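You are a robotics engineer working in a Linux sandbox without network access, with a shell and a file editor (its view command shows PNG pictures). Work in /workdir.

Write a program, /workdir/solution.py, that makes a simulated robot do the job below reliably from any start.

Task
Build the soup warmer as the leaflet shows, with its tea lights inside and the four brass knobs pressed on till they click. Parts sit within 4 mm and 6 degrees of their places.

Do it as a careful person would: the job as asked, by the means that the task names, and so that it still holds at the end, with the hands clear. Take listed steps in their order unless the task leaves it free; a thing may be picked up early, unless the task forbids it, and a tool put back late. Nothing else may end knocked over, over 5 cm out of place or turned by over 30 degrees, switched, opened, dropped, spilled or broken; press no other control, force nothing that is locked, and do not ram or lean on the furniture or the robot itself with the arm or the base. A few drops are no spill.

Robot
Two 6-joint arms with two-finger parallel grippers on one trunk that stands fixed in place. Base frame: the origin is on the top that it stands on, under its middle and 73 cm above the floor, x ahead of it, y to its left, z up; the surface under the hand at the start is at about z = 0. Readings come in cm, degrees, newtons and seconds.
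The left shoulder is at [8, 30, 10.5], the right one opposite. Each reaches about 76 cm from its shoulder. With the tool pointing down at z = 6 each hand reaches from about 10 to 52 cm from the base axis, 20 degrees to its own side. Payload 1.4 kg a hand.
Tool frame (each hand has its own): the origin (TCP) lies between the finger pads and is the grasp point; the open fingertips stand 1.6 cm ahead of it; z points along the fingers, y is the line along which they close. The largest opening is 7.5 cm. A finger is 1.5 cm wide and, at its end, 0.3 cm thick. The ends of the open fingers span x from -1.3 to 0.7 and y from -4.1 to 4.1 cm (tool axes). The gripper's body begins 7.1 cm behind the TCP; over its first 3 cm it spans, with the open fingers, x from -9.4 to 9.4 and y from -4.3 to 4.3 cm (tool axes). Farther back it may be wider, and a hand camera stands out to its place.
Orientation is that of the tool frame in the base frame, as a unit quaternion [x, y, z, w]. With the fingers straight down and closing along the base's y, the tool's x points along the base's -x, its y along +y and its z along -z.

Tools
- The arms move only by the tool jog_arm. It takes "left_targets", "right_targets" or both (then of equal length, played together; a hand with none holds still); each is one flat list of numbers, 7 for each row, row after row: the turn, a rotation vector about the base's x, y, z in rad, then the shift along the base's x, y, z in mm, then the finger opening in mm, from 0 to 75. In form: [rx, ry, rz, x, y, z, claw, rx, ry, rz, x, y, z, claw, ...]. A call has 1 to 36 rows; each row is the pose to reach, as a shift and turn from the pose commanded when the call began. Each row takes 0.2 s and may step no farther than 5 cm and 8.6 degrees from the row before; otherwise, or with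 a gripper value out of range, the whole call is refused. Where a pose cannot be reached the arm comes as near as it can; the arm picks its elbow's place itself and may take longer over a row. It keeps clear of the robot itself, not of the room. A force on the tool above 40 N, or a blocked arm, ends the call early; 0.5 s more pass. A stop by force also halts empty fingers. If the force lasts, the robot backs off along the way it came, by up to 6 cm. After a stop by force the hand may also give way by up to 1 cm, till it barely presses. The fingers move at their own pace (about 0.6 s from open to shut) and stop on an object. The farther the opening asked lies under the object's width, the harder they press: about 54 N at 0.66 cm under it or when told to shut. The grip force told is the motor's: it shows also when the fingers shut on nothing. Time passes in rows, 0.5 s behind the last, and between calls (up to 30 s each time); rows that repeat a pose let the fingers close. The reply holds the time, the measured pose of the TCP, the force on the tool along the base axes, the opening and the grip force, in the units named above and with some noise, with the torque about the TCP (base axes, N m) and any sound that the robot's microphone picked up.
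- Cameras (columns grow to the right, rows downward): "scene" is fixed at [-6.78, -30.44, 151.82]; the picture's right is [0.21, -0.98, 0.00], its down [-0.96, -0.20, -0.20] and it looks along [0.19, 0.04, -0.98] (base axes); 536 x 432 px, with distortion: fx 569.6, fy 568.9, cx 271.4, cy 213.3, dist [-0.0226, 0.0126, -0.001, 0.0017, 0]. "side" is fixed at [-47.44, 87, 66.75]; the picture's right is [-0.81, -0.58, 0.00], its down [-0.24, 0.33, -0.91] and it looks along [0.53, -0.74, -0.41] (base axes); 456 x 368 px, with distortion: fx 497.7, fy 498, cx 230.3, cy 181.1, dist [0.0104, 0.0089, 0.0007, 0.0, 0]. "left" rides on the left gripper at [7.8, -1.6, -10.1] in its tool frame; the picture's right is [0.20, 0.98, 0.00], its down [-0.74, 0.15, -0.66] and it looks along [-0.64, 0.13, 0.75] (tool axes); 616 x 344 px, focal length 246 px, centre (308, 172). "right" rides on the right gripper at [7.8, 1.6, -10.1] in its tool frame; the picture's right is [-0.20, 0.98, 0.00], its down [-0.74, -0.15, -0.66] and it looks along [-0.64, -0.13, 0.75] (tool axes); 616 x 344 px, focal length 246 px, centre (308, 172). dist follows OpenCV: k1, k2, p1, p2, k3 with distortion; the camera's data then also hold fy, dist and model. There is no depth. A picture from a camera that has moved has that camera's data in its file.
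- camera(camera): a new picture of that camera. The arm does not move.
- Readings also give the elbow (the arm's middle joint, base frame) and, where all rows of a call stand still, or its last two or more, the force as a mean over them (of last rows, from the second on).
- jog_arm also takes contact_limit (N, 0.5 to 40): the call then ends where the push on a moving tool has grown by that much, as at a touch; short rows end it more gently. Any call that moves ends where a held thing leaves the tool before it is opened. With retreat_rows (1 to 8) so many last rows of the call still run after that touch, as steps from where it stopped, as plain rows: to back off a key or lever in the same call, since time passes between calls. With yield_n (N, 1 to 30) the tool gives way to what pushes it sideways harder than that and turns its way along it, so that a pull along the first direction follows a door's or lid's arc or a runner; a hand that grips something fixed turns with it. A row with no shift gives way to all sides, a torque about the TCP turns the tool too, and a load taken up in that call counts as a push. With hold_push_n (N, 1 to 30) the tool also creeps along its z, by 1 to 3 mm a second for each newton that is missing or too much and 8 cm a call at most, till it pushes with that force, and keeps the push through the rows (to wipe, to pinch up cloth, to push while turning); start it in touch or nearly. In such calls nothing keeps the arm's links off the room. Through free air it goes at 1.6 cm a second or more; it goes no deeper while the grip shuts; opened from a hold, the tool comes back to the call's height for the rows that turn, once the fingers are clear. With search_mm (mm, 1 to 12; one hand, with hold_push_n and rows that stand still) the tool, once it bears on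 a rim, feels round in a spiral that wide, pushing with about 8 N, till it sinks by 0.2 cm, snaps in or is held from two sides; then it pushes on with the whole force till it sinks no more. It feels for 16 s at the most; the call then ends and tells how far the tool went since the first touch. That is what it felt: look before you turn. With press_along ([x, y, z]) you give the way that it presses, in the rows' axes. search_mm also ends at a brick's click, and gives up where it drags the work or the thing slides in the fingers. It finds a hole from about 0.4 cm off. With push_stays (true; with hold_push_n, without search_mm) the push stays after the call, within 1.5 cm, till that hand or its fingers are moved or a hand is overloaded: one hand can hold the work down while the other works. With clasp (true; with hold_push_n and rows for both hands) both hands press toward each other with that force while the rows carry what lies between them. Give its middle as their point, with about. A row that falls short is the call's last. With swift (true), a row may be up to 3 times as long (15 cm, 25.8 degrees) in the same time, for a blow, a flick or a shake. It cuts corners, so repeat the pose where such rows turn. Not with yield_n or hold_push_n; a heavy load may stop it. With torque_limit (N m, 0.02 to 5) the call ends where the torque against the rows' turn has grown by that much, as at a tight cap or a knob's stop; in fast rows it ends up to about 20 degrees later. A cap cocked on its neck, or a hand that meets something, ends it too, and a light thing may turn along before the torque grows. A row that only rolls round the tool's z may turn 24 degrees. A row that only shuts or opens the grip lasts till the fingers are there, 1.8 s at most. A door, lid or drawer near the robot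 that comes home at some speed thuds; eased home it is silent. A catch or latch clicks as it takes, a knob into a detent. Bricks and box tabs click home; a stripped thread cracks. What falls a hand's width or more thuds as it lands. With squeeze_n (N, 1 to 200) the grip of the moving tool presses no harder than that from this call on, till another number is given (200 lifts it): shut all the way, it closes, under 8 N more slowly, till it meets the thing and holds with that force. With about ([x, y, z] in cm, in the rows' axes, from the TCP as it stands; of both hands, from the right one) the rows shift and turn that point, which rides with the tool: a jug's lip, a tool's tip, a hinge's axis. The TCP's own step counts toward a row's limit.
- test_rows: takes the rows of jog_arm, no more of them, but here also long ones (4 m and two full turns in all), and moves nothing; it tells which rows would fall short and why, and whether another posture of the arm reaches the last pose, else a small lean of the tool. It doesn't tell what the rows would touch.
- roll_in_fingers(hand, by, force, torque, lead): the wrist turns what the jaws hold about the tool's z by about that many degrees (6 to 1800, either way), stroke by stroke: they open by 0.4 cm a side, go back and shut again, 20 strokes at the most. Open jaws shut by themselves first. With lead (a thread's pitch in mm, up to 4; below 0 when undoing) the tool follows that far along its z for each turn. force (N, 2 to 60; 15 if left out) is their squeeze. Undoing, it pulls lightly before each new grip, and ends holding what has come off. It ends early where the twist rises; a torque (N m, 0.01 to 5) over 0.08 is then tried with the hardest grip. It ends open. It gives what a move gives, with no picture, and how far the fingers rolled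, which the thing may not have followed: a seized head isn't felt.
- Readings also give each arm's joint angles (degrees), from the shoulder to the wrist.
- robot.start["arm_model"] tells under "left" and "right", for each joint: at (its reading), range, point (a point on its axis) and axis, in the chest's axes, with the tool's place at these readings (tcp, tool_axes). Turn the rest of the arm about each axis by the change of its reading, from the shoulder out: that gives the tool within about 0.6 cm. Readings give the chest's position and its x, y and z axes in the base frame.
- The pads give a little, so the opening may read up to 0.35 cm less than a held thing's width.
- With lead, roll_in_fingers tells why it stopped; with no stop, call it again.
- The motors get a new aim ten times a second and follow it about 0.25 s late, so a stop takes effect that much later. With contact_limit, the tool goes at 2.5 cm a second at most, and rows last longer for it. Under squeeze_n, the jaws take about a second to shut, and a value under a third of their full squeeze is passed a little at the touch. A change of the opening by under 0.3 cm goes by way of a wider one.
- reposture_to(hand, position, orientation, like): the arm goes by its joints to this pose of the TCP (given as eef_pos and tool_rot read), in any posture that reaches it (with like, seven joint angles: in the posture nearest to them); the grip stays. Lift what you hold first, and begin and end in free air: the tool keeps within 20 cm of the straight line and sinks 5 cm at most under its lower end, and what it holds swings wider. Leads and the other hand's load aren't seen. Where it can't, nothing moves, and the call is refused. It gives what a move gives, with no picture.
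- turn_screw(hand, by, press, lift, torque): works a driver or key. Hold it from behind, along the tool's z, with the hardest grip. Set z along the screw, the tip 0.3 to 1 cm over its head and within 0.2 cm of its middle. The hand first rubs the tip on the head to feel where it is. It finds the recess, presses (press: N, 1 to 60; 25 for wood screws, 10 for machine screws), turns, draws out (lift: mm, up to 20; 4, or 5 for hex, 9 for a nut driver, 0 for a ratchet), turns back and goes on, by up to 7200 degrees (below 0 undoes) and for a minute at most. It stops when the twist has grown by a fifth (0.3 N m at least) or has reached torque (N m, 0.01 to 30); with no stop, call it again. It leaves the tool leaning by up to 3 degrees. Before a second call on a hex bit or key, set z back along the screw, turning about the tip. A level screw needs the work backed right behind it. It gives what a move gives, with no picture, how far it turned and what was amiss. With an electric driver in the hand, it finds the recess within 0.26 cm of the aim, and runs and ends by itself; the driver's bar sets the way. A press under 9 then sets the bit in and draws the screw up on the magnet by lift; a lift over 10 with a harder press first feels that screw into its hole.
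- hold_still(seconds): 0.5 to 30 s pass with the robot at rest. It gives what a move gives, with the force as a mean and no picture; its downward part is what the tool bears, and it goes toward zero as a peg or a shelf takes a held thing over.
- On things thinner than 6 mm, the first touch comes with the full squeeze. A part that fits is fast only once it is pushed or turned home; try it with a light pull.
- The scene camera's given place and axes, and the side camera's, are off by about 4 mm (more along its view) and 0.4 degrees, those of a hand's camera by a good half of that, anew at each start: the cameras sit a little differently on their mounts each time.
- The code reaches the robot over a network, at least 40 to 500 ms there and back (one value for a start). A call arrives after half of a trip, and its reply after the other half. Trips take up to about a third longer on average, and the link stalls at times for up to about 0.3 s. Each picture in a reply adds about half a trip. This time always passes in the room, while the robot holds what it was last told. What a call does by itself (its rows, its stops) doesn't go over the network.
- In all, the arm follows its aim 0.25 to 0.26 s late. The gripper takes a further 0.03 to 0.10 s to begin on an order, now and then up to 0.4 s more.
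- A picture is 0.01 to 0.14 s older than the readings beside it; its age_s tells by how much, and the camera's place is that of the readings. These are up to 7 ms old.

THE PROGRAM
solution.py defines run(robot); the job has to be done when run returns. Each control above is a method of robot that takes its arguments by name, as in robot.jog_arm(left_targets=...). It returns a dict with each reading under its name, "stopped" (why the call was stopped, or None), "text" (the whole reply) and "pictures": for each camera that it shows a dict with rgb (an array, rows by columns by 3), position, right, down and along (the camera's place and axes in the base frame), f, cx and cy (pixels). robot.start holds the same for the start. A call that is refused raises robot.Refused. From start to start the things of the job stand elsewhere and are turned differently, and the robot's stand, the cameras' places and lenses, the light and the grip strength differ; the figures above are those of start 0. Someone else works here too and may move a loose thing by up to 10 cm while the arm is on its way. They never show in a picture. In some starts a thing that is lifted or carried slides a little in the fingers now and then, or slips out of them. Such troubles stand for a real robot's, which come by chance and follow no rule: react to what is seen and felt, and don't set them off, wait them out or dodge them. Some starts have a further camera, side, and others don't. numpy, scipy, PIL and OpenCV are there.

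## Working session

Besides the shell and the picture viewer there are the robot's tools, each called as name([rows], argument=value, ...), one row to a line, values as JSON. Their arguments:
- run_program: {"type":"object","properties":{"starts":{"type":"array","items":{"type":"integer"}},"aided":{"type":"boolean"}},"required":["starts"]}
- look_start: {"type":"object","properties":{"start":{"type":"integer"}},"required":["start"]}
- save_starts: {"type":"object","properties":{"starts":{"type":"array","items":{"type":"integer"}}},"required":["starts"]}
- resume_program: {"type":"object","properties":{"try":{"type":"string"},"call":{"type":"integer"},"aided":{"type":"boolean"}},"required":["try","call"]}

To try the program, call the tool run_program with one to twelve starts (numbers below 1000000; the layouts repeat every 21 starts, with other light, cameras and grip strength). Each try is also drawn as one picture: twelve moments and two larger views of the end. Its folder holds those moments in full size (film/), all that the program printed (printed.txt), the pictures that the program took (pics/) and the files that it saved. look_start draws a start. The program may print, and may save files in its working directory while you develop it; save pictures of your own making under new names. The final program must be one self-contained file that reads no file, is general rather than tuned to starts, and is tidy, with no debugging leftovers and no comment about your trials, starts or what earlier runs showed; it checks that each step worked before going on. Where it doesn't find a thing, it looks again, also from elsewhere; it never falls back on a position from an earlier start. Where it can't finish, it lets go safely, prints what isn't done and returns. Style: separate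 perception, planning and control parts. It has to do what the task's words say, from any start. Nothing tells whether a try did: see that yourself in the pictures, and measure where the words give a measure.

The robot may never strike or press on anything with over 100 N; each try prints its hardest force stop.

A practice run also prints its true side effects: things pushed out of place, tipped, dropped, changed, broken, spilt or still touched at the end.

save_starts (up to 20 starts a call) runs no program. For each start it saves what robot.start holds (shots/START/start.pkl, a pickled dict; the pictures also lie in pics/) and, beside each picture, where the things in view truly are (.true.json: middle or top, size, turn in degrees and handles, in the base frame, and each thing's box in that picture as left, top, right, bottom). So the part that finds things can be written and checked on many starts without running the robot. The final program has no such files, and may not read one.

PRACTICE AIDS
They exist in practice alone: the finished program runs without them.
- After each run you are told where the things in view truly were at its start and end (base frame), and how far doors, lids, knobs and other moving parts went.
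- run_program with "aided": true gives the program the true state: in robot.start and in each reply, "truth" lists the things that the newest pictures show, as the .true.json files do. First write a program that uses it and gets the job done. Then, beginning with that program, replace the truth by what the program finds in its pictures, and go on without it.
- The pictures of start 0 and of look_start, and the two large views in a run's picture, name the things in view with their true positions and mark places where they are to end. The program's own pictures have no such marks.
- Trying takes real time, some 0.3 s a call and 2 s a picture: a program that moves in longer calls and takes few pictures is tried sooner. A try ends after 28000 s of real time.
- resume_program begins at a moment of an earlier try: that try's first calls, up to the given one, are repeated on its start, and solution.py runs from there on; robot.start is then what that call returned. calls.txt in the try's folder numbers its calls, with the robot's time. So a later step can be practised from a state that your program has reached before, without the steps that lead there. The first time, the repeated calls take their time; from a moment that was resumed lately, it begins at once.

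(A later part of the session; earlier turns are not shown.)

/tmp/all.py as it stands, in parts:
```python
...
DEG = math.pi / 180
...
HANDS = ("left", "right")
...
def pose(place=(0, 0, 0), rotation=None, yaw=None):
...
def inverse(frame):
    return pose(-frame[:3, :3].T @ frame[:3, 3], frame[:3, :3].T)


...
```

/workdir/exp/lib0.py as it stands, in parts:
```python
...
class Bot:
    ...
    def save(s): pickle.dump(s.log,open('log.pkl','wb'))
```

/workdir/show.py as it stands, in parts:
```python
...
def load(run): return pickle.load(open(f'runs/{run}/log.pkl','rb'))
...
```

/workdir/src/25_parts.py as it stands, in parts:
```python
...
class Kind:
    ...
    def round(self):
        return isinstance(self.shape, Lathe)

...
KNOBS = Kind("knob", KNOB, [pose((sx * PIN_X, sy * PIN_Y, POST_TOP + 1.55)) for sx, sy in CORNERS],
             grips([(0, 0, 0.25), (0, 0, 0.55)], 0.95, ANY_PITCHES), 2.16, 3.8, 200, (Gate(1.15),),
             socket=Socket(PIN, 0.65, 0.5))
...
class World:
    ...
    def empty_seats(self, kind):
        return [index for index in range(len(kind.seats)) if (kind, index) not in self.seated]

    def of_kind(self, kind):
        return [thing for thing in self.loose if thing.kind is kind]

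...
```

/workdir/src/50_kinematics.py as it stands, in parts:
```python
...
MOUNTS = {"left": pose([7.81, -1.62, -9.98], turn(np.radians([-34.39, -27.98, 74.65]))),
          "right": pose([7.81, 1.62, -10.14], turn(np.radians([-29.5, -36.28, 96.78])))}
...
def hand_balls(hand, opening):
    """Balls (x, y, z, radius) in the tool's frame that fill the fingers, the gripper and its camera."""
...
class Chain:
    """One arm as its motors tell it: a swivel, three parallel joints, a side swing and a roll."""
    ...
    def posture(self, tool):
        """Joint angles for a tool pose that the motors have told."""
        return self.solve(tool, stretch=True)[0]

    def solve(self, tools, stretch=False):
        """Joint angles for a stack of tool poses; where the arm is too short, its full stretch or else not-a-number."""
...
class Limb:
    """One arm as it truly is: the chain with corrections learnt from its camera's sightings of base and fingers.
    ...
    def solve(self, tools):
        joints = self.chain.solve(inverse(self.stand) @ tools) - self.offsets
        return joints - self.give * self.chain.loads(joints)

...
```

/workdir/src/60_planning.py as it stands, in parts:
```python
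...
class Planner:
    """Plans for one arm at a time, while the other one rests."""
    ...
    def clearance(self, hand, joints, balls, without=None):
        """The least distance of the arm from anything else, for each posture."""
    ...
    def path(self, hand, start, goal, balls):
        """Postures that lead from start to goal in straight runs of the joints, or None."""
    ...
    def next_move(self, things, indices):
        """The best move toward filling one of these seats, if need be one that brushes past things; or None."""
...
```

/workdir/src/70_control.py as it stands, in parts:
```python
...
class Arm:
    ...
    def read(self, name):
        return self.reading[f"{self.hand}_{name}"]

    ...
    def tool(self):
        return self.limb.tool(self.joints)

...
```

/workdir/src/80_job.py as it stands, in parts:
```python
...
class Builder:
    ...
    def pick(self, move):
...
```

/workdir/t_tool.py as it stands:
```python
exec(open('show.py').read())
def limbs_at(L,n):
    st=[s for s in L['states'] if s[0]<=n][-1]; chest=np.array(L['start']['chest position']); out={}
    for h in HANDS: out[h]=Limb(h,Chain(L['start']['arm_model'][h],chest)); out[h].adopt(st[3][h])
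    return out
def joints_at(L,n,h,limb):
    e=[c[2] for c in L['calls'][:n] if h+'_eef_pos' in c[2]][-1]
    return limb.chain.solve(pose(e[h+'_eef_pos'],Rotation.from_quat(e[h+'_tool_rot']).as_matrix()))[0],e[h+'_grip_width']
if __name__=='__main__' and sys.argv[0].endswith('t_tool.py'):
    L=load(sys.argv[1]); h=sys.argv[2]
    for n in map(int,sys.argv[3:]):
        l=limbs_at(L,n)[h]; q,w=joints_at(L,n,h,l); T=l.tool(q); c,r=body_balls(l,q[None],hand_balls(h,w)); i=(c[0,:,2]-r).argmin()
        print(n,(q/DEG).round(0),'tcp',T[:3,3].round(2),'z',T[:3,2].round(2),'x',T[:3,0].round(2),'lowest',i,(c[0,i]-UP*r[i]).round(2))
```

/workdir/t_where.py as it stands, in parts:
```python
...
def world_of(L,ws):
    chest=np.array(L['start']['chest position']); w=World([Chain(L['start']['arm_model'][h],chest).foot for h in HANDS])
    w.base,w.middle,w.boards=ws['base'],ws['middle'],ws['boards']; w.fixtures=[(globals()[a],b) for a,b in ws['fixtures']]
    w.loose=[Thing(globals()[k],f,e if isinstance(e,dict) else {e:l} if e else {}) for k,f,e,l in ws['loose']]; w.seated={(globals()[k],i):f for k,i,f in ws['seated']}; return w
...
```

run_program(starts=[147,148,149,150,151,152,153,154,155,156,157,158], aided=false)

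```text
start 147: the program ran to its end; ended at 1136 s after 820 calls; force stops 0; side effects: none; picture: runs/037_start147/film.png
truly, at the start (base frame, cm): warmer base middle [34.6, -21.0, 4.8], turned 117.0 degrees; candle cup middle [3.2, 11.3, 0.9], turned -143.0 degrees; tea light middle [28.0, 6.2, 1.8], turned -43.0 degrees; candle cup middle [12.4, -2.8, 0.9], turned 93.0 degrees; tea light middle [17.6, -26.6, 0.9], turned -106.0 degrees; candle cup middle [13.0, 4.9, 0.9], turned 152.0 degrees; tea light middle [25.6, 24.0, 1.8], turned 24.0 degrees; long flower tile middle [44.2, -50.5, 3.7], turned -90.0 degrees; long flower tile middle [38.8, -50.5, 3.7], turned -90.0 degrees; short flower tile middle [33.0, -43.7, 3.7], turned -90.0 degrees; short flower tile middle [33.0, -57.3, 3.7], turned -90.0 degrees; warmer grate middle [39.0, 10.5, 2.4], turned -90.0 degrees; brass corner knob middle [20.6, -69.2, 1.1], turned -4.0 degrees; brass corner knob middle [10.0, -41.6, 0.9], turned -99.0 degrees; brass corner knob middle [49.8, -46.5, 0.9], turned 95.0 degrees; brass corner knob middle [29.5, -62.7, 1.8], turned 15.0 degrees
truly, at the end (base frame, cm): warmer base middle [34.6, -21.0, 4.8], turned 117.0 degrees; candle cup middle [34.6, -21.2, 2.7], turned -161.0 degrees; tea light middle [37.3, -26.5, 3.1], turned -106.0 degrees; candle cup middle [37.2, -26.4, 2.7], turned 14.0 degrees; tea light middle [34.5, -21.2, 3.1], turned -81.0 degrees; candle cup middle [32.1, -15.6, 2.7], turned 130.0 degrees; tea light middle [31.9, -15.7, 3.1], turned -53.0 degrees; long flower tile middle [39.6, -18.6, 4.6], turned -63.0 degrees; long flower tile middle [29.8, -23.6, 4.6], turned -63.0 degrees; short flower tile middle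 [39.1, -30.0, 4.6], turned 27.0 degrees; short flower tile middle [30.2, -12.1, 4.6], turned 27.0 degrees; warmer grate middle [34.7, -21.0, 8.1], turned -63.0 degrees; brass corner knob middle [35.1, -9.6, 9.4], turned -6.0 degrees; brass corner knob middle [44.1, -27.5, 9.4], turned -104.0 degrees; brass corner knob middle [25.2, -14.6, 9.4], turned 151.0 degrees; brass corner knob middle [34.2, -32.4, 9.4], turned 57.0 degrees

start 148: the program ran to its end; ended at 1635 s after 1114 calls; force stops 1, the hardest at 40 N; side effects: none; picture: runs/037_start148/film.png
truly, at the start (base frame, cm): warmer base middle [38.4, 20.1, 4.8], turned -90.0 degrees; candle cup middle [5.6, 59.8, 0.9], turned 49.0 degrees; tea light middle [12.4, 46.4, 0.9], turned 116.0 degrees; candle cup middle [14.5, 24.9, 0.9], turned -168.0 degrees; tea light middle [16.9, 67.9, 0.9], turned -2.0 degrees; candle cup middle [20.7, 49.3, 1.8], turned 124.0 degrees; tea light middle [18.7, 17.2, 0.9], turned 103.0 degrees; long flower tile middle [44.2, -10.5, 3.7], turned -90.0 degrees; long flower tile middle [38.8, -10.5, 3.7], turned -90.0 degrees; short flower tile middle [33.0, -3.7, 3.7], turned -90.0 degrees; short flower tile middle [33.0, -17.3, 3.7], turned -90.0 degrees; warmer grate middle [39.0, 50.5, 2.4], turned -90.0 degrees; brass corner knob middle [44.1, 6.5, 0.9], turned -151.0 degrees; brass corner knob middle [57.9, -10.9, 0.9], turned -133.0 degrees; brass corner knob middle [7.9, -0.2, 0.9], turned 60.0 degrees; brass corner knob middle [32.2, -25.5, 1.3], turned 128.0 degrees
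truly, at the end (base frame, cm): warmer base middle [38.4, 20.1, 4.8], turned -90.0 degrees; candle cup middle [38.4, 26.0, 2.7], turned -9.0 degrees; tea light middle [38.3, 26.0, 3.1], turned -5.0 degrees; candle cup middle [38.5, 20.1, 2.7], turned 176.0 degrees; tea light middle [38.4, 14.1, 3.1], turned -104.0 degrees; candle cup middle [38.4, 14.1, 2.7], turned 37.0 degrees; tea light middle [38.4, 20.1, 3.1], turned 117.0 degrees; long flower tile middle [33.0, 20.2, 4.6], turned -90.0 degrees; long flower tile middle [43.9, 20.0, 4.6], turned -90.0 degrees; short flower tile middle [38.4, 10.0, 4.6], turned 0.0 degrees; short flower tile middle [38.4, 30.0, 4.6], turned 0.0 degrees; warmer grate middle [38.5, 20.2, 8.1], turned -90.0 degrees; brass corner knob middle [32.9, 30.1, 9.4], turned -91.0 degrees; brass corner knob middle [32.9, 10.1, 9.4], turned -88.0 degrees; brass corner knob middle [43.9, 30.1, 9.4], turned 69.0 degrees; brass corner knob middle [43.9, 10.1, 9.4], turned -100.0 degrees

start 149: the program ran to its end; ended at 950 s after 792 calls; force stops 0; side effects: none; picture: runs/037_start149/film.png
truly, at the start (base frame, cm): warmer base middle [32.3, 2.2, 4.8], turned -87.0 degrees; candle cup middle [21.7, 40.4, 1.8], turned 83.0 degrees; tea light middle [25.4, 33.1, 1.8], turned 68.0 degrees; candle cup middle [36.2, 51.4, 0.9], turned -147.0 degrees; tea light middle [9.4, 13.3, 0.9], turned -9.0 degrees; candle cup middle [19.1, 22.5, 1.8], turned -32.0 degrees; tea light middle [16.5, -8.6, 0.9], turned -57.0 degrees; long flower tile middle [44.2, -30.5, 3.7], turned -90.0 degrees; long flower tile middle [38.8, -30.5, 3.7], turned -90.0 degrees; short flower tile middle [33.0, -23.7, 3.7], turned -90.0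 degrees; short flower tile middle [33.0, -37.3, 3.7], turned -90.0 degrees; warmer grate middle [39.0, 30.5, 2.4], turned -90.0 degrees; brass corner knob middle [42.1, -17.1, 1.8], turned 78.0 degrees; brass corner knob middle [19.4, 8.4, 0.9], turned -148.0 degrees; brass corner knob middle [15.9, -1.3, 0.9], turned -15.0 degrees; brass corner knob middle [20.1, -45.7, 1.3], turned -170.0 degrees
truly, at the end (base frame, cm): warmer base middle [32.3, 2.2, 4.8], turned -87.0 degrees; candle cup middle [32.0, 8.1, 2.7], turned -5.0 degrees; tea light middle [31.9, 8.0, 3.1], turned 8.0 degrees; candle cup middle [32.5, -3.8, 2.7], turned 141.0 degrees; tea light middle [32.3, 2.4, 3.1], turned -7.0 degrees; candle cup middle [32.4, 2.3, 2.7], turned -74.0 degrees; tea light middle [32.4, -3.8, 3.1], turned -70.0 degrees; long flower tile middle [26.8, 2.0, 4.6], turned 93.0 degrees; long flower tile middle [37.8, 2.5, 4.6], turned 93.0 degrees; short flower tile middle [32.8, -7.8, 4.6], turned -177.0 degrees; short flower tile middle [31.9, 12.2, 4.6], turned 3.0 degrees; warmer grate middle [32.2, 2.3, 8.1], turned -87.0 degrees; brass corner knob middle [27.3, -8.1, 9.4], turned 111.0 degrees; brass corner knob middle [37.4, 12.4, 9.4], turned -115.0 degrees; brass corner knob middle [26.4, 11.9, 9.4], turned 17.0 degrees; brass corner knob middle [38.3, -7.6, 9.4], turned -132.0 degrees

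start 150: the program ran to its end; ended at 989 s after 791 calls; force stops 0; side effects: none; picture: runs/037_start150/film.png
truly, at the start (base frame, cm): warmer base middle [36.7, 21.1, 4.8], turned -74.0 degrees; candle cup middle [12.2, 42.0, 0.9], turned -82.0 degrees; tea light middle [27.0, 50.3, 1.8], turned 1.0 degrees; candle cup middle [20.7, 14.0, 0.9], turned -9.0 degrees; tea light middle [5.6, 48.2, 0.9], turned -160.0 degrees; candle cup middle [19.6, 69.2, 0.9], turned -49.0 degrees; tea light middle [30.4, 70.1, 0.9], turned 73.0 degrees; long flower tile middle [42.5, -9.3, 3.7], turned -91.0 degrees; long flower tile middle [37.1, -9.2, 3.7], turned -91.0 degrees; short flower tile middle [31.5, -2.2, 3.7], turned -91.0 degrees; short flower tile middle [31.1, -15.8, 3.7], turned -91.0 degrees; warmer grate middle [39.0, 50.5, 2.4], turned -90.0 degrees; brass corner knob middle [21.5, -29.8, 0.9], turned 32.0 degrees; brass corner knob middle [58.0, -2.9, 0.9], turned 29.0 degrees; brass corner knob middle [51.4, -10.6, 0.9], turned -86.0 degrees; brass corner knob middle [27.7, -1.9, 1.8], turned 89.0 degrees
truly, at the end (base frame, cm): warmer base middle [36.7, 21.1, 4.8], turned -74.0 degrees; candle cup middle [35.1, 26.9, 2.7], turned -129.0 degrees; tea light middle [38.4, 15.5, 3.1], turned -74.0 degrees; candle cup middle [36.6, 21.0, 2.7], turned 20.0 degrees; tea light middle [35.1, 26.8, 3.1], turned 77.0 degrees; candle cup middle [38.3, 15.5, 2.7], turned -140.0 degrees; tea light middle [36.6, 21.1, 3.1], turned -4.0 degrees; long flower tile middle [42.0, 22.7, 4.6], turned -74.0 degrees; long flower tile middle [31.3, 19.7, 4.6], turned -75.0 degrees; short flower tile middle [33.9, 30.7, 4.6], turned 16.0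 degrees; short flower tile middle [39.4, 11.5, 4.6], turned 15.0 degrees; warmer grate middle [36.7, 21.2, 8.1], turned -74.0 degrees; brass corner knob middle [39.3, 32.2, 9.4], turned -179.0 degrees; brass corner knob middle [44.7, 12.9, 9.4], turned 46.0 degrees; brass corner knob middle [34.1, 10.0, 9.4], turned -57.0 degrees; brass corner knob middle [28.7, 29.3, 9.4], turned 119.0 degrees

start 151: the program ran to its end; ended at 1592 s after 902 calls; force stops 0; side effects: none; picture: runs/037_start151/film.png
truly, at the start (base frame, cm): warmer base middle [33.0, -10.0, 4.8], turned -90.0 degrees; candle cup middle [12.5, 18.0, 0.9], turned -144.0 degrees; tea light middle [22.6, 20.2, 1.8], turned 139.0 degrees; candle cup middle [20.6, 1.5, 0.9], turned -36.0 degrees; tea light middle [35.0, 36.1, 1.3], turned -57.0 degrees; candle cup middle [25.1, 29.4, 1.8], turned 42.0 degrees; tea light middle [30.8, 5.0, 1.3], turned 90.0 degrees; long flower tile middle [44.2, -40.5, 3.7], turned -90.0 degrees; long flower tile middle [38.8, -40.5, 3.7], turned -90.0 degrees; short flower tile middle [33.0, -33.7, 3.7], turned -90.0 degrees; short flower tile middle [33.0, -47.3, 3.7], turned -90.0 degrees; warmer grate middle [39.0, 20.5, 2.4], turned -90.0 degrees; brass corner knob middle [14.4, -11.6, 0.9], turned -64.0 degrees; brass corner knob middle [15.1, -53.4, 0.9], turned -102.0 degrees; brass corner knob middle [32.3, -55.5, 1.3], turned 118.0 degrees; brass corner knob middle [42.0, -25.5, 1.3], turned -54.0 degrees
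truly, at the end (base frame, cm): warmer base middle [33.0, -10.0, 4.8], turned -90.0 degrees; candle cup middle [33.0, -16.0, 2.7], turned -162.0 degrees; tea light middle [32.8, -3.9, 3.1], turned 107.0 degrees; candle cup middle [33.1, -10.1, 2.7], turned -97.0 degrees; tea light middle [33.1, -10.2, 3.1], turned 165.0 degrees; candle cup middle [32.9, -3.9, 2.7], turned -24.0 degrees; tea light middle [33.0, -16.1, 3.1], turned 45.0 degrees; long flower tile middle [38.5, -9.9, 4.6], turned 90.0 degrees; long flower tile middle [27.5, -9.9, 4.6], turned 90.0 degrees; short flower tile middle [33.0, -20.0, 4.6], turned 0.0 degrees; short flower tile middle [33.0, 0.1, 4.6], turned 0.0 degrees; warmer grate middle [33.0, -9.9, 8.1], turned -90.0 degrees; brass corner knob middle [27.5, -20.0, 9.4], turned -110.0 degrees; brass corner knob middle [38.5, 0.0, 9.4], turned -38.0 degrees; brass corner knob middle [27.5, 0.0, 9.4], turned -105.0 degrees; brass corner knob middle [38.5, -20.0, 9.4], turned -59.0 degrees

start 152: the program ran to its end; ended at 919 s after 741 calls; force stops 0; side effects: none; picture: runs/037_start152/film.png
truly, at the start (base frame, cm): warmer base middle [32.6, -21.6, 4.8], turned 6.0 degrees; candle cup middle [25.9, 18.1, 1.8], turned 158.0 degrees; tea light middle [15.6, -6.6, 0.9], turned 92.0 degrees; candle cup middle [21.2, 3.1, 1.8], turned 25.0 degrees; tea light middle [15.6, -15.5, 0.9], turned 159.0 degrees; candle cup middle [9.6, 1.3, 0.9], turned 142.0 degrees; tea light middle [15.0, 16.5, 0.9], turned 45.0 degrees; long flower tile middle [42.8, -50.2, 3.7], turned -93.0 degrees; long flower tile middle [37.4, -49.9, 3.7], turned -93.0 degrees; short flower tile middle [32.0, -42.8, 3.7], turned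 -93.0 degrees; short flower tile middle [31.2, -56.4, 3.7], turned -93.0 degrees; warmer grate middle [39.0, 10.5, 2.4], turned -90.0 degrees; brass corner knob middle [24.0, -59.2, 1.8], turned -123.0 degrees; brass corner knob middle [31.5, -68.5, 0.9], turned 108.0 degrees; brass corner knob middle [16.8, -26.8, 0.9], turned 98.0 degrees; brass corner knob middle [12.0, -49.5, 0.9], turned -54.0 degrees
truly, at the end (base frame, cm): warmer base middle [32.6, -21.6, 4.8], turned 6.0 degrees; candle cup middle [38.7, -20.9, 2.7], turned 104.0 degrees; tea light middle [26.8, -22.1, 3.1], turned 44.0 degrees; candle cup middle [32.7, -21.6, 2.7], turned -14.0 degrees; tea light middle [32.9, -21.6, 3.1], turned 76.0 degrees; candle cup middle [26.7, -22.1, 2.7], turned 93.0 degrees; tea light middle [38.7, -21.1, 3.1], turned -69.0 degrees; long flower tile middle [33.2, -27.1, 4.6], turned 6.0 degrees; long flower tile middle [32.0, -16.2, 4.6], turned 6.0 degrees; short flower tile middle [42.6, -20.5, 4.6], turned 96.0 degrees; short flower tile middle [22.7, -22.5, 4.6], turned 96.0 degrees; warmer grate middle [32.5, -21.6, 8.1], turned 6.0 degrees; brass corner knob middle [23.2, -28.1, 9.4], turned -42.0 degrees; brass corner knob middle [43.1, -26.1, 9.4], turned 175.0 degrees; brass corner knob middle [42.0, -15.2, 9.4], turned -60.0 degrees; brass corner knob middle [22.1, -17.2, 9.4], turned 73.0 degrees

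start 153: the program ran to its end; ended at 937 s after 704 calls; force stops 0; side effects: none; picture: runs/037_start153/film.png
truly, at the start (base frame, cm): warmer base middle [24.7, -10.5, 4.8], turned -168.0 degrees; candle cup middle [19.7, 41.4, 0.9], turned 160.0 degrees; tea light middle [24.6, 5.3, 1.5], turned 142.0 degrees; candle cup middle [1.0, 12.5, 0.9], turned -68.0 degrees; tea light middle [18.7, 17.1, 1.8], turned -19.0 degrees; candle cup middle [38.1, 41.1, 0.9], turned -151.0 degrees; tea light middle [20.8, 23.2, 1.8], turned 92.0 degrees; long flower tile middle [44.2, -40.5, 3.7], turned -90.0 degrees; long flower tile middle [38.8, -40.5, 3.7], turned -90.0 degrees; short flower tile middle [33.0, -33.7, 3.7], turned -90.0 degrees; short flower tile middle [33.0, -47.3, 3.7], turned -90.0 degrees; warmer grate middle [38.2, 19.8, 2.4], turned -91.0 degrees; brass corner knob middle [20.7, -46.8, 1.8], turned 30.0 degrees; brass corner knob middle [29.1, -28.2, 1.8], turned -30.0 degrees; brass corner knob middle [15.7, -25.4, 0.9], turned -40.0 degrees; brass corner knob middle [19.9, -58.8, 0.9], turned -177.0 degrees
truly, at the end (base frame, cm): warmer base middle [24.7, -10.5, 4.8], turned -168.0 degrees; candle cup middle [24.8, -10.5, 2.7], turned 38.0 degrees; tea light middle [30.4, -9.5, 3.1], turned 114.0 degrees; candle cup middle [30.6, -9.4, 2.7], turned -40.0 degrees; tea light middle [18.8, -11.9, 3.1], turned -50.0 degrees; candle cup middle [18.8, -11.9, 2.7], turned 102.0 degrees; tea light middle [24.9, -10.4, 3.1], turned 30.0 degrees; long flower tile middle [23.6, -5.1, 4.6], turned 12.0 degrees; long flower tile middle [26.0, -15.8, 4.6], turned 12.0 degrees; short flower tile middle [14.9, -12.6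, 4.6], turned 102.0 degrees; short flower tile middle [34.5, -8.3, 4.6], turned 102.0 degrees; warmer grate middle [24.8, -10.5, 8.1], turned -168.0 degrees; brass corner knob middle [13.8, -7.3, 9.4], turned 163.0 degrees; brass corner knob middle [35.7, -13.8, 9.4], turned -3.0 degrees; brass corner knob middle [16.1, -18.0, 9.4], turned 121.0 degrees; brass corner knob middle [33.3, -3.0, 9.4], turned -59.0 degrees

start 154: the simulator could not run this start; take another

start 155: the program ran to its end; ended at 1315 s after 935 calls; force stops 0; side effects: none; picture: runs/037_start155/film.png
truly, at the start (base frame, cm): warmer base middle [34.3, -5.4, 4.8], turned -89.0 degrees; candle cup middle [19.7, 4.9, 0.9], turned -25.0 degrees; tea light middle [-0.3, 11.3, 0.9], turned 89.0 degrees; candle cup middle [19.6, 46.3, 0.9], turned 26.0 degrees; tea light middle [7.4, 10.3, 0.9], turned -64.0 degrees; candle cup middle [22.5, -11.2, 0.9], turned 74.0 degrees; tea light middle [39.1, 9.5, 0.9], turned -1.0 degrees; long flower tile middle [39.2, -35.5, 3.7], turned -90.0 degrees; long flower tile middle [33.8, -35.5, 3.7], turned -90.0 degrees; short flower tile middle [28.0, -28.7, 3.7], turned -90.0 degrees; short flower tile middle [28.0, -42.3, 3.7], turned -90.0 degrees; warmer grate middle [34.0, 25.5, 2.4], turned -90.0 degrees; brass corner knob middle [43.1, -34.4, 1.3], turned 131.0 degrees; brass corner knob middle [14.2, -24.6, 1.8], turned -140.0 degrees; brass corner knob middle [20.0, -52.9, 0.9], turned -24.0 degrees; brass corner knob middle [8.8, -43.3, 1.1], turned -93.0 degrees
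truly, at the end (base frame, cm): warmer base middle [34.3, -5.4, 4.8], turned -89.0 degrees; candle cup middle [34.2, -5.5, 2.7], turned -58.0 degrees; tea light middle [34.2, -5.5, 3.1], turned 138.0 degrees; candle cup middle [34.2, 0.7, 2.7], turned -77.0 degrees; tea light middle [34.2, 0.7, 3.1], turned -48.0 degrees; candle cup middle [34.4, -11.4, 2.7], turned 49.0 degrees; tea light middle [34.3, -11.4, 3.1], turned -3.0 degrees; long flower tile middle [28.8, -5.5, 4.6], turned 91.0 degrees; long flower tile middle [39.9, -5.2, 4.6], turned 91.0 degrees; short flower tile middle [34.6, -15.4, 4.6], turned -179.0 degrees; short flower tile middle [34.1, 4.7, 4.6], turned 1.0 degrees; warmer grate middle [34.4, -5.4, 8.1], turned -89.0 degrees; brass corner knob middle [29.0, -15.5, 9.4], turned 170.0 degrees; brass corner knob middle [40.0, -15.3, 9.4], turned -4.0 degrees; brass corner knob middle [28.6, 4.5, 9.4], turned 70.0 degrees; brass corner knob middle [39.6, 4.7, 9.4], turned -165.0 degrees

start 156: the program ran to its end; ended at 1113 s after 875 calls; force stops 0; side effects: none; picture: runs/037_start156/film.png
truly, at the start (base frame, cm): warmer base middle [33.5, -0.3, 4.8], turned -88.0 degrees; candle cup middle [28.2, 39.5, 1.8], turned -90.0 degrees; tea light middle [21.5, 5.0, 0.9], turned 14.0 degrees; candle cup middle [28.2, 30.5, 1.8], turned -90.0 degrees; tea light middle [17.6, 34.0, 1.4], turned 179.0 degrees; candle cup middle [18.6, -2.6, 0.9], turned -65.0 degrees; tea light middle [17.2, 17.3, 1.3], turned 171.0 degrees; long flower tile middle [44.2, -30.5, 3.7], turned -90.0 degrees; long flower tile middle [38.8, -30.5, 3.7], turned -90.0 degrees; short flower tile middle [33.0, -23.7, 3.7], turned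 -90.0 degrees; short flower tile middle [33.0, -37.3, 3.7], turned -90.0 degrees; warmer grate middle [39.0, 30.5, 2.4], turned -90.0 degrees; brass corner knob middle [23.6, -13.0, 0.9], turned -70.0 degrees; brass corner knob middle [51.8, -24.6, 0.9], turned 147.0 degrees; brass corner knob middle [12.4, 5.5, 0.9], turned 105.0 degrees; brass corner knob middle [14.1, -24.9, 0.9], turned -70.0 degrees
truly, at the end (base frame, cm): warmer base middle [33.5, -0.3, 4.8], turned -88.0 degrees; candle cup middle [33.5, -0.3, 2.7], turned -178.0 degrees; tea light middle [33.3, 5.7, 3.1], turned 46.0 degrees; candle cup middle [33.2, 5.8, 2.7], turned -133.0 degrees; tea light middle [33.9, -6.4, 3.1], turned -17.0 degrees; candle cup middle [33.8, -6.3, 2.7], turned -77.0 degrees; tea light middle [33.5, -0.2, 3.1], turned 147.0 degrees; long flower tile middle [28.0, -0.4, 4.6], turned -88.0 degrees; long flower tile middle [39.0, -0.2, 4.6], turned -88.0 degrees; short flower tile middle [33.2, 9.6, 4.6], turned -178.0 degrees; short flower tile middle [33.9, -10.3, 4.6], turned 2.0 degrees; warmer grate middle [33.6, -0.4, 8.1], turned -88.0 degrees; brass corner knob middle [38.6, 9.8, 9.4], turned -91.0 degrees; brass corner knob middle [28.3, -10.5, 9.4], turned -105.0 degrees; brass corner knob middle [27.6, 9.5, 9.4], turned 137.0 degrees; brass corner knob middle [39.3, -10.2, 9.4], turned 83.0 degrees

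start 157: the program ran to its end; ended at 1137 s after 726 calls; force stops 1, the hardest at 40 N; side effects: none; picture: runs/037_start157/film.png
truly, at the start (base frame, cm): warmer base middle [33.0, 20.0, 4.8], turned -90.0 degrees; candle cup middle [27.6, 47.3, 1.8], turned -105.0 degrees; tea light middle [36.1, 72.4, 0.9], turned 95.0 degrees; candle cup middle [10.7, 45.6, 0.9], turned -39.0 degrees; tea light middle [22.3, 30.3, 0.9], turned 3.0 degrees; candle cup middle [15.7, 18.8, 0.9], turned 5.0 degrees; tea light middle [7.4, 65.0, 0.9], turned 158.0 degrees; long flower tile middle [41.2, -12.6, 3.7], turned -93.0 degrees; long flower tile middle [35.8, -12.3, 3.7], turned -93.0 degrees; short flower tile middle [30.4, -5.2, 3.7], turned -93.0 degrees; short flower tile middle [29.6, -18.7, 3.7], turned -93.0 degrees; warmer grate middle [39.0, 50.5, 2.4], turned -90.0 degrees; brass corner knob middle [44.5, 22.7, 0.9], turned -148.0 degrees; brass corner knob middle [23.3, 4.4, 0.9], turned -13.0 degrees; brass corner knob middle [45.0, 13.2, 0.9], turned 178.0 degrees; brass corner knob middle [19.4, 10.1, 0.9], turned -48.0 degrees
truly, at the end (base frame, cm): warmer base middle [33.0, 20.0, 4.8], turned -90.0 degrees; candle cup middle [33.0, 19.9, 2.7], turned -147.0 degrees; tea light middle [33.0, 14.2, 3.1], turned 5.0 degrees; candle cup middle [33.0, 25.9, 2.7], turned -113.0 degrees; tea light middle [33.1, 25.8, 3.1], turned -147.0 degrees; candle cup middle [33.0, 14.1, 2.7], turned -11.0 degrees; tea light middle [33.0, 20.0, 3.1], turned 58.0 degrees; long flower tile middle [27.5, 20.0, 4.6], turned -90.0 degrees; long flower tile middle [38.5, 20.0, 4.6], turned -90.0 degrees; short flower tile middle [33.0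, 30.0, 4.6], turned 0.0 degrees; short flower tile middle [33.0, 9.9, 4.6], turned -180.0 degrees; warmer grate middle [33.1, 19.9, 8.1], turned -90.0 degrees; brass corner knob middle [38.5, 30.0, 9.4], turned -73.0 degrees; brass corner knob middle [27.5, 10.0, 9.4], turned 32.0 degrees; brass corner knob middle [38.5, 10.0, 9.4], turned 150.0 degrees; brass corner knob middle [27.5, 30.0, 9.4], turned 29.0 degrees

start 158: the program ran to its end; ended at 1045 s after 824 calls; force stops 0; side effects: none; picture: runs/037_start158/film.png
truly, at the start (base frame, cm): warmer base middle [30.0, -5.0, 4.8], turned -94.0 degrees; candle cup middle [2.9, 14.1, 0.9], turned 111.0 degrees; tea light middle [42.5, 6.6, 0.9], turned 161.0 degrees; candle cup middle [19.6, 44.8, 1.4], turned 20.0 degrees; tea light middle [20.0, 35.2, 1.8], turned -103.0 degrees; candle cup middle [9.1, -5.2, 0.9], turned 114.0 degrees; tea light middle [18.1, 20.0, 1.6], turned -174.0 degrees; long flower tile middle [44.2, -35.5, 3.7], turned -90.0 degrees; long flower tile middle [38.8, -35.5, 3.7], turned -90.0 degrees; short flower tile middle [33.0, -28.7, 3.7], turned -90.0 degrees; short flower tile middle [33.0, -42.3, 3.7], turned -90.0 degrees; warmer grate middle [38.5, 29.3, 2.4], turned -90.0 degrees; brass corner knob middle [16.8, -4.4, 0.9], turned -166.0 degrees; brass corner knob middle [41.3, -14.9, 0.9], turned 170.0 degrees; brass corner knob middle [14.0, -30.9, 0.9], turned -153.0 degrees; brass corner knob middle [25.2, -49.3, 1.8], turned 83.0 degrees
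truly, at the end (base frame, cm): warmer base middle [30.0, -5.0, 4.8], turned -94.0 degrees; candle cup middle [29.9, -5.0, 2.7], turned 104.0 degrees; tea light middle [29.8, -5.0, 3.1], turned 126.0 degrees; candle cup middle [30.4, 1.0, 2.7], turned -122.0 degrees; tea light middle [30.3, 0.9, 3.1], turned 162.0 degrees; candle cup middle [29.6, -11.1, 2.7], turned 107.0 degrees; tea light middle [29.7, -11.1, 3.1], turned 96.0 degrees; long flower tile middle [24.5, -4.6, 4.6], turned 86.0 degrees; long flower tile middle [35.5, -5.3, 4.6], turned 86.0 degrees; short flower tile middle [30.6, 5.0, 4.6], turned 176.0 degrees; short flower tile middle [29.3, -15.0, 4.6], turned -4.0 degrees; warmer grate middle [29.9, -4.9, 8.1], turned -94.0 degrees; brass corner knob middle [34.8, -15.3, 9.4], turned 128.0 degrees; brass corner knob middle [25.2, 5.3, 9.4], turned -150.0 degrees; brass corner knob middle [36.2, 4.6, 9.4], turned 158.0 degrees; brass corner knob middle [23.8, -14.6, 9.4], turned 169.0 degrees
```

```bash
cd /workdir; cp solution.py old/solution_037.py; ls -la --time-style=full-iso runs/037_start154 2>&1 | head; ls runs/037_start154/pics 2>/dev/null | wc -l; for d in runs/037_*; do echo $d $(stat -c '%w' $d | cut -c12-19) $(stat -c '%y' $d | cut -c12-19) printed:$(cat $d/printed.txt 2>/dev/null | wc -c); done; ls runs/037_start148; cut -d' ' -f4- runs/037_start148/calls.txt | cut -c1-100 | sort | uniq -c | sort -rn | head; grep -n -i "stop\|thud\|left the" runs/037_*/calls.txt | cut -c1-200 | head -20
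```

```text
total 204
drwxr-xr-x   4 agent agent   4096 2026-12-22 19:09:49.996443951 +0000 .
drwxr-xr-x 212 agent agent  12288 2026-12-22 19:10:06.044443230 +0000 ..
drwxr-xr-x   2 agent agent  45056 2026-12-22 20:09:30.645849216 +0000 .link
drwxr-xr-x   2 agent agent  20480 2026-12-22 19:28:55.199454409 +0000 pics
-rw-r--r--   1 agent agent    109 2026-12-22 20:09:30.353849229 +0000 printed.txt
-rw-r--r--   1 agent agent 116544 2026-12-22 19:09:49.460764424 +0000 solution.py
384
runs/037_start147 19:09:47 19:28:21 printed:0
runs/037_start148 19:10:06 19:34:26 printed:0
runs/037_start149 19:09:36 19:26:15 printed:0
runs/037_start150 19:10:05 19:27:10 printed:0
runs/037_start151 19:10:02 19:31:52 printed:0
runs/037_start152 19:09:34 19:25:29 printed:0
runs/037_start153 19:09:47 19:25:27 printed:0
runs/037_start154 19:09:49 19:09:49 printed:109
runs/037_start155 19:09:34 19:30:07 printed:0
runs/037_start156 19:10:01 19:29:05 printed:0
runs/037_start157 19:09:33 19:27:26 printed:0
runs/037_start158 19:09:45 19:27:14 printed:0
calls.txt
film
film.png
pics
printed.txt
solution.py
    745 jog_arm
    241 camera
    128 test_rows
```

View /workdir/runs/037_start148/film.png

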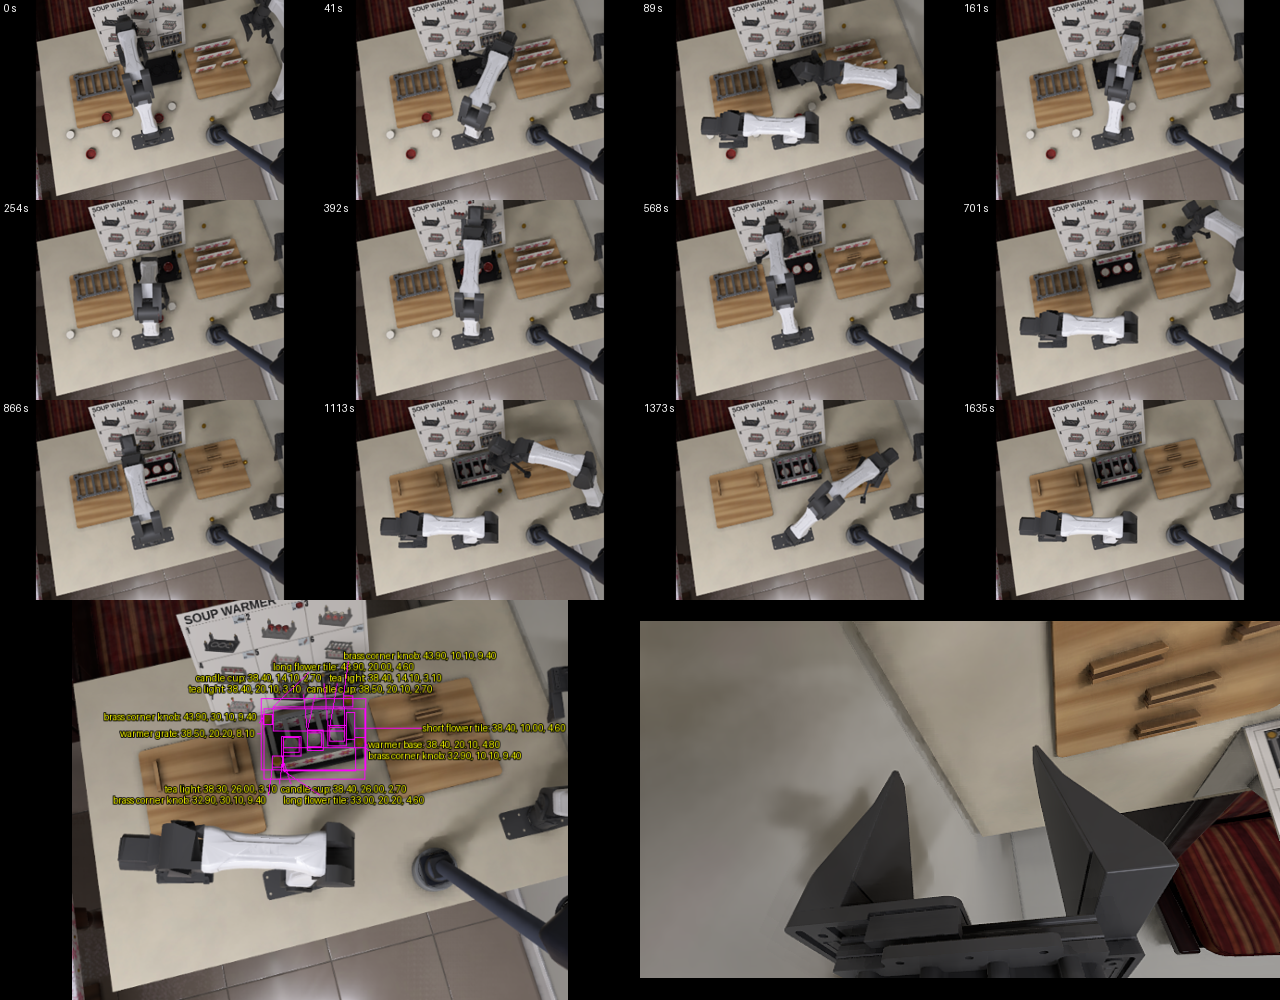

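```bash
cd /workdir; cat runs/037_start154/printed.txt; echo; python3 - <<'E'
from PIL import Image
import glob,os
f=sorted(glob.glob('runs/037_start154/pics/*.png'),key=lambda x:int(os.path.basename(x).split('_')[0]))
print(len(f),[os.path.basename(x) for x in f[-6:]])
o=Image.new('RGB',(410*3,229*2))
for i,x in enumerate(f[-6:]): o.paste(Image.open(x).resize((410,229)),(i%3*410,i//3*229))
o.save('v/a.png')
E
```

```text
Not done, because a knob took too many tries. Still to be fitted: 1 x knob.
An arm could not be folded away.

192 ['861_left.png', '872_left.png', '876_left.png', '893_left.png', '905_left.png', '909_left.png']
```

View /workdir/v/a.png

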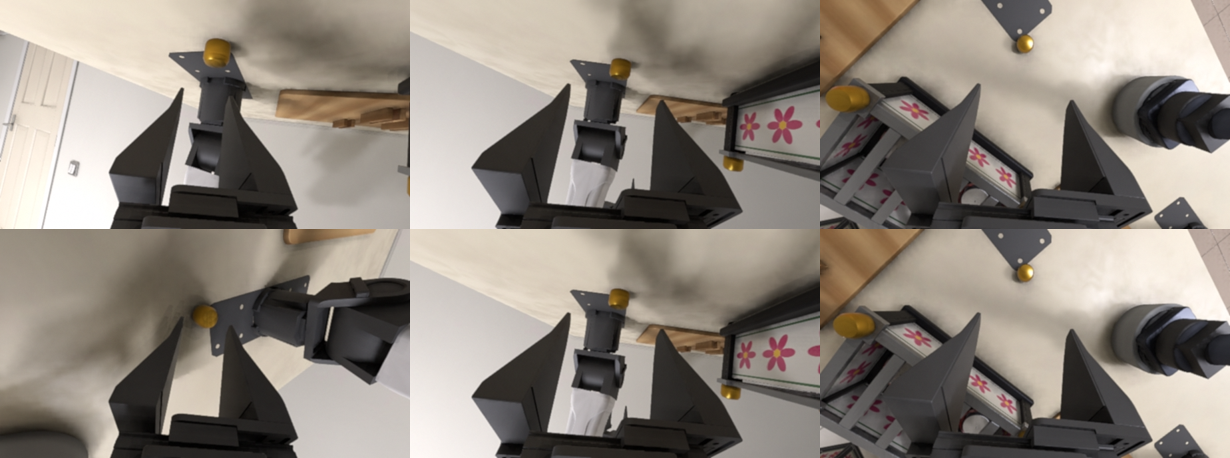

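```bash
cd /workdir; for r in 035_start133 032_start112 030_start91 029_start70; do echo $r; grep -E "pick .* knob\[ ?1[23]\.[0-9]? +-2[0-4]" -A14 runs/$r/trace.txt | grep -v " f[0-9]* " | cut -c1-135 | tr -s ' ' | head -9; done; ls runs/037_start154/pics/*.png | sed 's/.*\///' | sort -n | tail -22 | tr '\n' ' '; cat t_where.py | head -24
```

```text
035_start133
[829 1129s] pick left knob[ 12.4 -22.7 0.8]T0rl c3.2 ->None [18. 6. 1.9]T0 pitch50
[839 1149s] | {'squeeze_n': 200} [] [-0.1, 3.3, -0.4] 2.05 51.4
[841 1151s] set_down
[846 1159s] | {'contact_limit': 15} [] [-0.1, -0.9, 0.0] 2.05 51.0
[848 1162s] examine knob[18. 6. 1.9]T0l left
[854 1169s] -> truth [18.5, 6.1, 1.8] y-12.0 T0 knob[18. 5.9 1.7]T0l+0.20
[854 1169s] examine knob[18. 5.9 1.7]T0l right
[855 1169s] ? (row 29: joint 4 at its end (1 is at the shoulder); short by 1.7 cm an
032_start112
[768 1170s] pick left knob[ 12.3 -22.4 0.8]T0lr c3.3 ->None [18. 6. 1.9]T0 pitch50
[781 1200s] | {'squeeze_n': 200} [] [-0.4, 1.2, 0.2] 2.06 51.2
[783 1202s] set_down
[792 1214s] examine knob[18. 6. 1.9]T0l left
[798 1222s] -> truth [18.4, 5.8, 1.8] y-11.0 T0 knob[18. 6. 1.7]T0l+0.15
[798 1222s] examine knob[18. 6. 1.7]T0l right
[799 1222s] ? (row 34: joint 4 at its end (1 is at the shoulder); short by 0.9 cm an
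030_start91
[770 1085s] pick left knob[ 12.3 -22.8 0.8]T0l c3.2 ->None [18. 6. 1.9]T0 pitch50
[781 1105s] | {'squeeze_n': 200} [] [-1.6, 0.8, 0.1] 2.07 51.2
[783 1106s] set_down
[793 1120s] examine knob[18. 6. 1.9]T0l left
[799 1126s] -> truth [18.6, 6.3, 1.8] y-11.0 T0 knob[17.9 6. 1.7]T0l+0.23
[799 1126s] examine knob[17.9 6. 1.7]T0l right
[800 1126s] ? (row 35: joint 4 at its end (1 is at the shoulder); short by 0.9 cm an
029_start70
[826 1177s] pick left knob[ 12.4 -22.8 0.8]T0l c3.3 ->None [18. 6. 1.9]T0 pitch50
[838 1199s] | {'squeeze_n': 200} [] [0.0, 0.7, -0.7] 2.04 50.5
[840 1201s] set_down
[848 1212s] examine knob[18. 6. 1.9]T0l left
[854 1219s] -> truth [18.6, 6.3, 1.8] y-11.0 T0 knob[18.2 6. 1.7]T0l+0.17
[854 1219s] examine knob[18.2 6. 1.7]T0l right
[855 1219s] ? (row 29: joint 4 at its end (1 is at the shoulder); short by 1.5 cm an
777_right.png 779_right.png 786_right.png 788_right.png 795_right.png 799_right.png 803_right.png 811_left.png 815_left.png 822_left.png 825_left.png 829_left.png 833_left.png 837_left.png 849_right.png 852_right.png 861_left.png 872_left.png 876_left.png 893_left.png 905_left.png 909_left.png exec(open('t_tool.py').read())
def world_of(L,ws):
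    chest=np.array(L['start']['chest position']); w=World([Chain(L['start']['arm_model'][h],chest).foot for h in HANDS])
    w.base,w.middle,w.boards=ws['base'],ws['middle'],ws['boards']; w.fixtures=[(globals()[a],b) for a,b in ws['fixtures']]
    w.loose=[Thing(globals()[k],f,e if isinstance(e,dict) else {e:l} if e else {}) for k,f,e,l in ws['loose']]; w.seated={(globals()[k],i):f for k,i,f in ws['seated']}; return w
if sys.argv[0].endswith('t_where.py'):
  run=sys.argv[1]; L=load(run); kind=globals()[sys.argv[2]]; p=np.array([float(sys.argv[3]),float(sys.argv[4]),1.5]); a,b=int(sys.argv[5]),int(sys.argv[6]); ims=[]
  near=np.linalg.norm((MAP-p)[...,:2],axis=-1)<1.5
  for n,pv,trust,ws,T in L['chart']:
    if not a<=n<=b: continue
    v=view_of(run,L,pv); u=v.project(p[None])[0]
    if not (0<u[0]<v.covered.shape[1] and 0<u[1]<v.covered.shape[0]): continue
    w=world_of(L,ws); c=Chart(w); c.add(v,1); s=c.blends[kind][near]; s=np.nanmax(s) if np.isfinite(s).any() else np.nan
    r=int(max(14,7*v.focal[0]/norm(v.eye-p))); ims.append(label(cv2.resize(draw(v,[],around(v,p,r),1,.8),(200,200),interpolation=cv2.INTER_CUBIC),f"{n} {pv[0][1]} {s:.2f} {norm((v.eye-p)[:2])/(v.eye-p)[2]:.1f}"))
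  sheet(ims[:24],6)
```

```bash
cd /workdir; cat t_tool.py | head -12; cat > t_trap.py <<'E'
exec(open('t_where.py').read().split("if sys.argv[0].endswith('t_where")[0])
L=load('035_start133'); st=[s for s in L['states'] if s[0]==829 and s[1]=='advance'][-1]
w=world_of(L,st[2]); chest=np.array(L['start']['chest position'])
limbs={h:Limb(h,Chain(L['start']['arm_model'][h],chest)) for h in HANDS}
for h in HANDS: limbs[h].values=st[3][h]
P=Planner(limbs,w); P.rests=st[4]; l=limbs['left']
def post(n,h='left'):
    j=json.load(open(f'runs/037_start154/pics/{n}_{h}.json')); F=pose(j['position'],np.array([j['right'],j['down'],j['along']]).T)
    return limbs[h].chain.posture(F@inverse(MOUNTS[h]))
B=hand_balls('left',7.5)
for n in (833,837,861,872,876,893,905,909):
    q=post(n); print(n,q/DEG,l.tool(q)[:3,3],'room',P.clearance('left',q[None],B))
q=post(909)
for P.leeway in (0,1.5):
    t=time.time(); r=P.path('left',q,P.rests['left'],B); print('rest',P.leeway,None if r is None else r/DEG,round(time.time()-t,1))
for i in range(5):
    t=time.time(); m=P.next_move(w.of_kind(KNOBS),w.empty_seats(KNOBS))
    if m is None: print('none'); break
    g=limbs[m.hand].solve(m.pick@m.grip)[0]; print(m.hand,round(m.cost,1),P.daring,P.leeway,m.index,g/DEG,round(time.time()-t,1))
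    P.barred[m.hand].append(g)
    r=P.path('left',q,P.rests['left'],B); print('   rest',r is not None)
E
OMP_NUM_THREADS=1 timeout 200 python3 t_trap.py
```

```text
exec(open('show.py').read())
def limbs_at(L,n):
    st=[s for s in L['states'] if s[0]<=n][-1]; chest=np.array(L['start']['chest position']); out={}
    for h in HANDS: out[h]=Limb(h,Chain(L['start']['arm_model'][h],chest)); out[h].adopt(st[3][h])
    return out
def joints_at(L,n,h,limb):
    e=[c[2] for c in L['calls'][:n] if h+'_eef_pos' in c[2]][-1]
    return limb.chain.solve(pose(e[h+'_eef_pos'],Rotation.from_quat(e[h+'_tool_rot']).as_matrix()))[0],e[h+'_grip_width']
if __name__=='__main__' and sys.argv[0].endswith('t_tool.py'):
    L=load(sys.argv[1]); h=sys.argv[2]
    for n in map(int,sys.argv[3:]):
        l=limbs_at(L,n)[h]; q,w=joints_at(L,n,h,l); T=l.tool(q); c,r=body_balls(l,q[None],hand_balls(h,w)); i=(c[0,:,2]-r).argmin()
833 [ 78.9   13.56 113.98  10.2   72.22 -13.23] [ 10.37 -13.91   5.71] room [3.]
837 [ 61.02  29.08  77.91  67.95  57.83 104.43] [ 15.8  -13.48  13.13] room [3.]
861 [ 78.06  23.94  97.72  22.55  58.48 -30.06] [  8.99 -17.31   6.23] room [3.]
872 [ 80.47  13.17 114.43   9.71  73.36 -11.44] [  9.35 -13.95   5.77] room [3.]
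876 [ 62.76  28.6   79.29  66.92  58.17 105.87] [ 14.53 -13.66  12.77] room [3.]
893 [  94.96   17.86  114.81   14.4   100.34 -100.79] [  9.25 -15.82   4.61] room [0.26]
905 [ 79.96  12.55 114.79  10.46  72.85 -12.01] [  9.57 -13.53   5.85] room [3.]
909 [ 62.37  28.39  78.82  67.51  57.78 105.39] [ 14.71 -13.57  13.21] room [3.]
rest 0 [[-75. -20. 100.  85.  90.   0.]] 0.1
rest 1.5 [[-75. -20. 100.  85.  90.   0.]] 0.1
left 4.4 0.3 0 None [ 76.13  37.33  86.02  20.87  60.66 -34.21] 4.0
   rest True
right 4.1 0.7 0 None [ 35.66 -21.41 146.66  59.43  88.24  20.59] 4.7
   rest True
left 4.9 0.7 0 None [ 78.6   33.58  93.4   11.16  71.68 -19.34] 5.6
   rest True
left 5.1 0.7 0 None [ 77.31  39.85  79.29  29.19  64.16 -35.25] 5.1
   rest True
left 5.6 0.7 0 None [ 81.29  29.76 103.58  -3.02  83.34  -5.62] 5.5
   rest True
```

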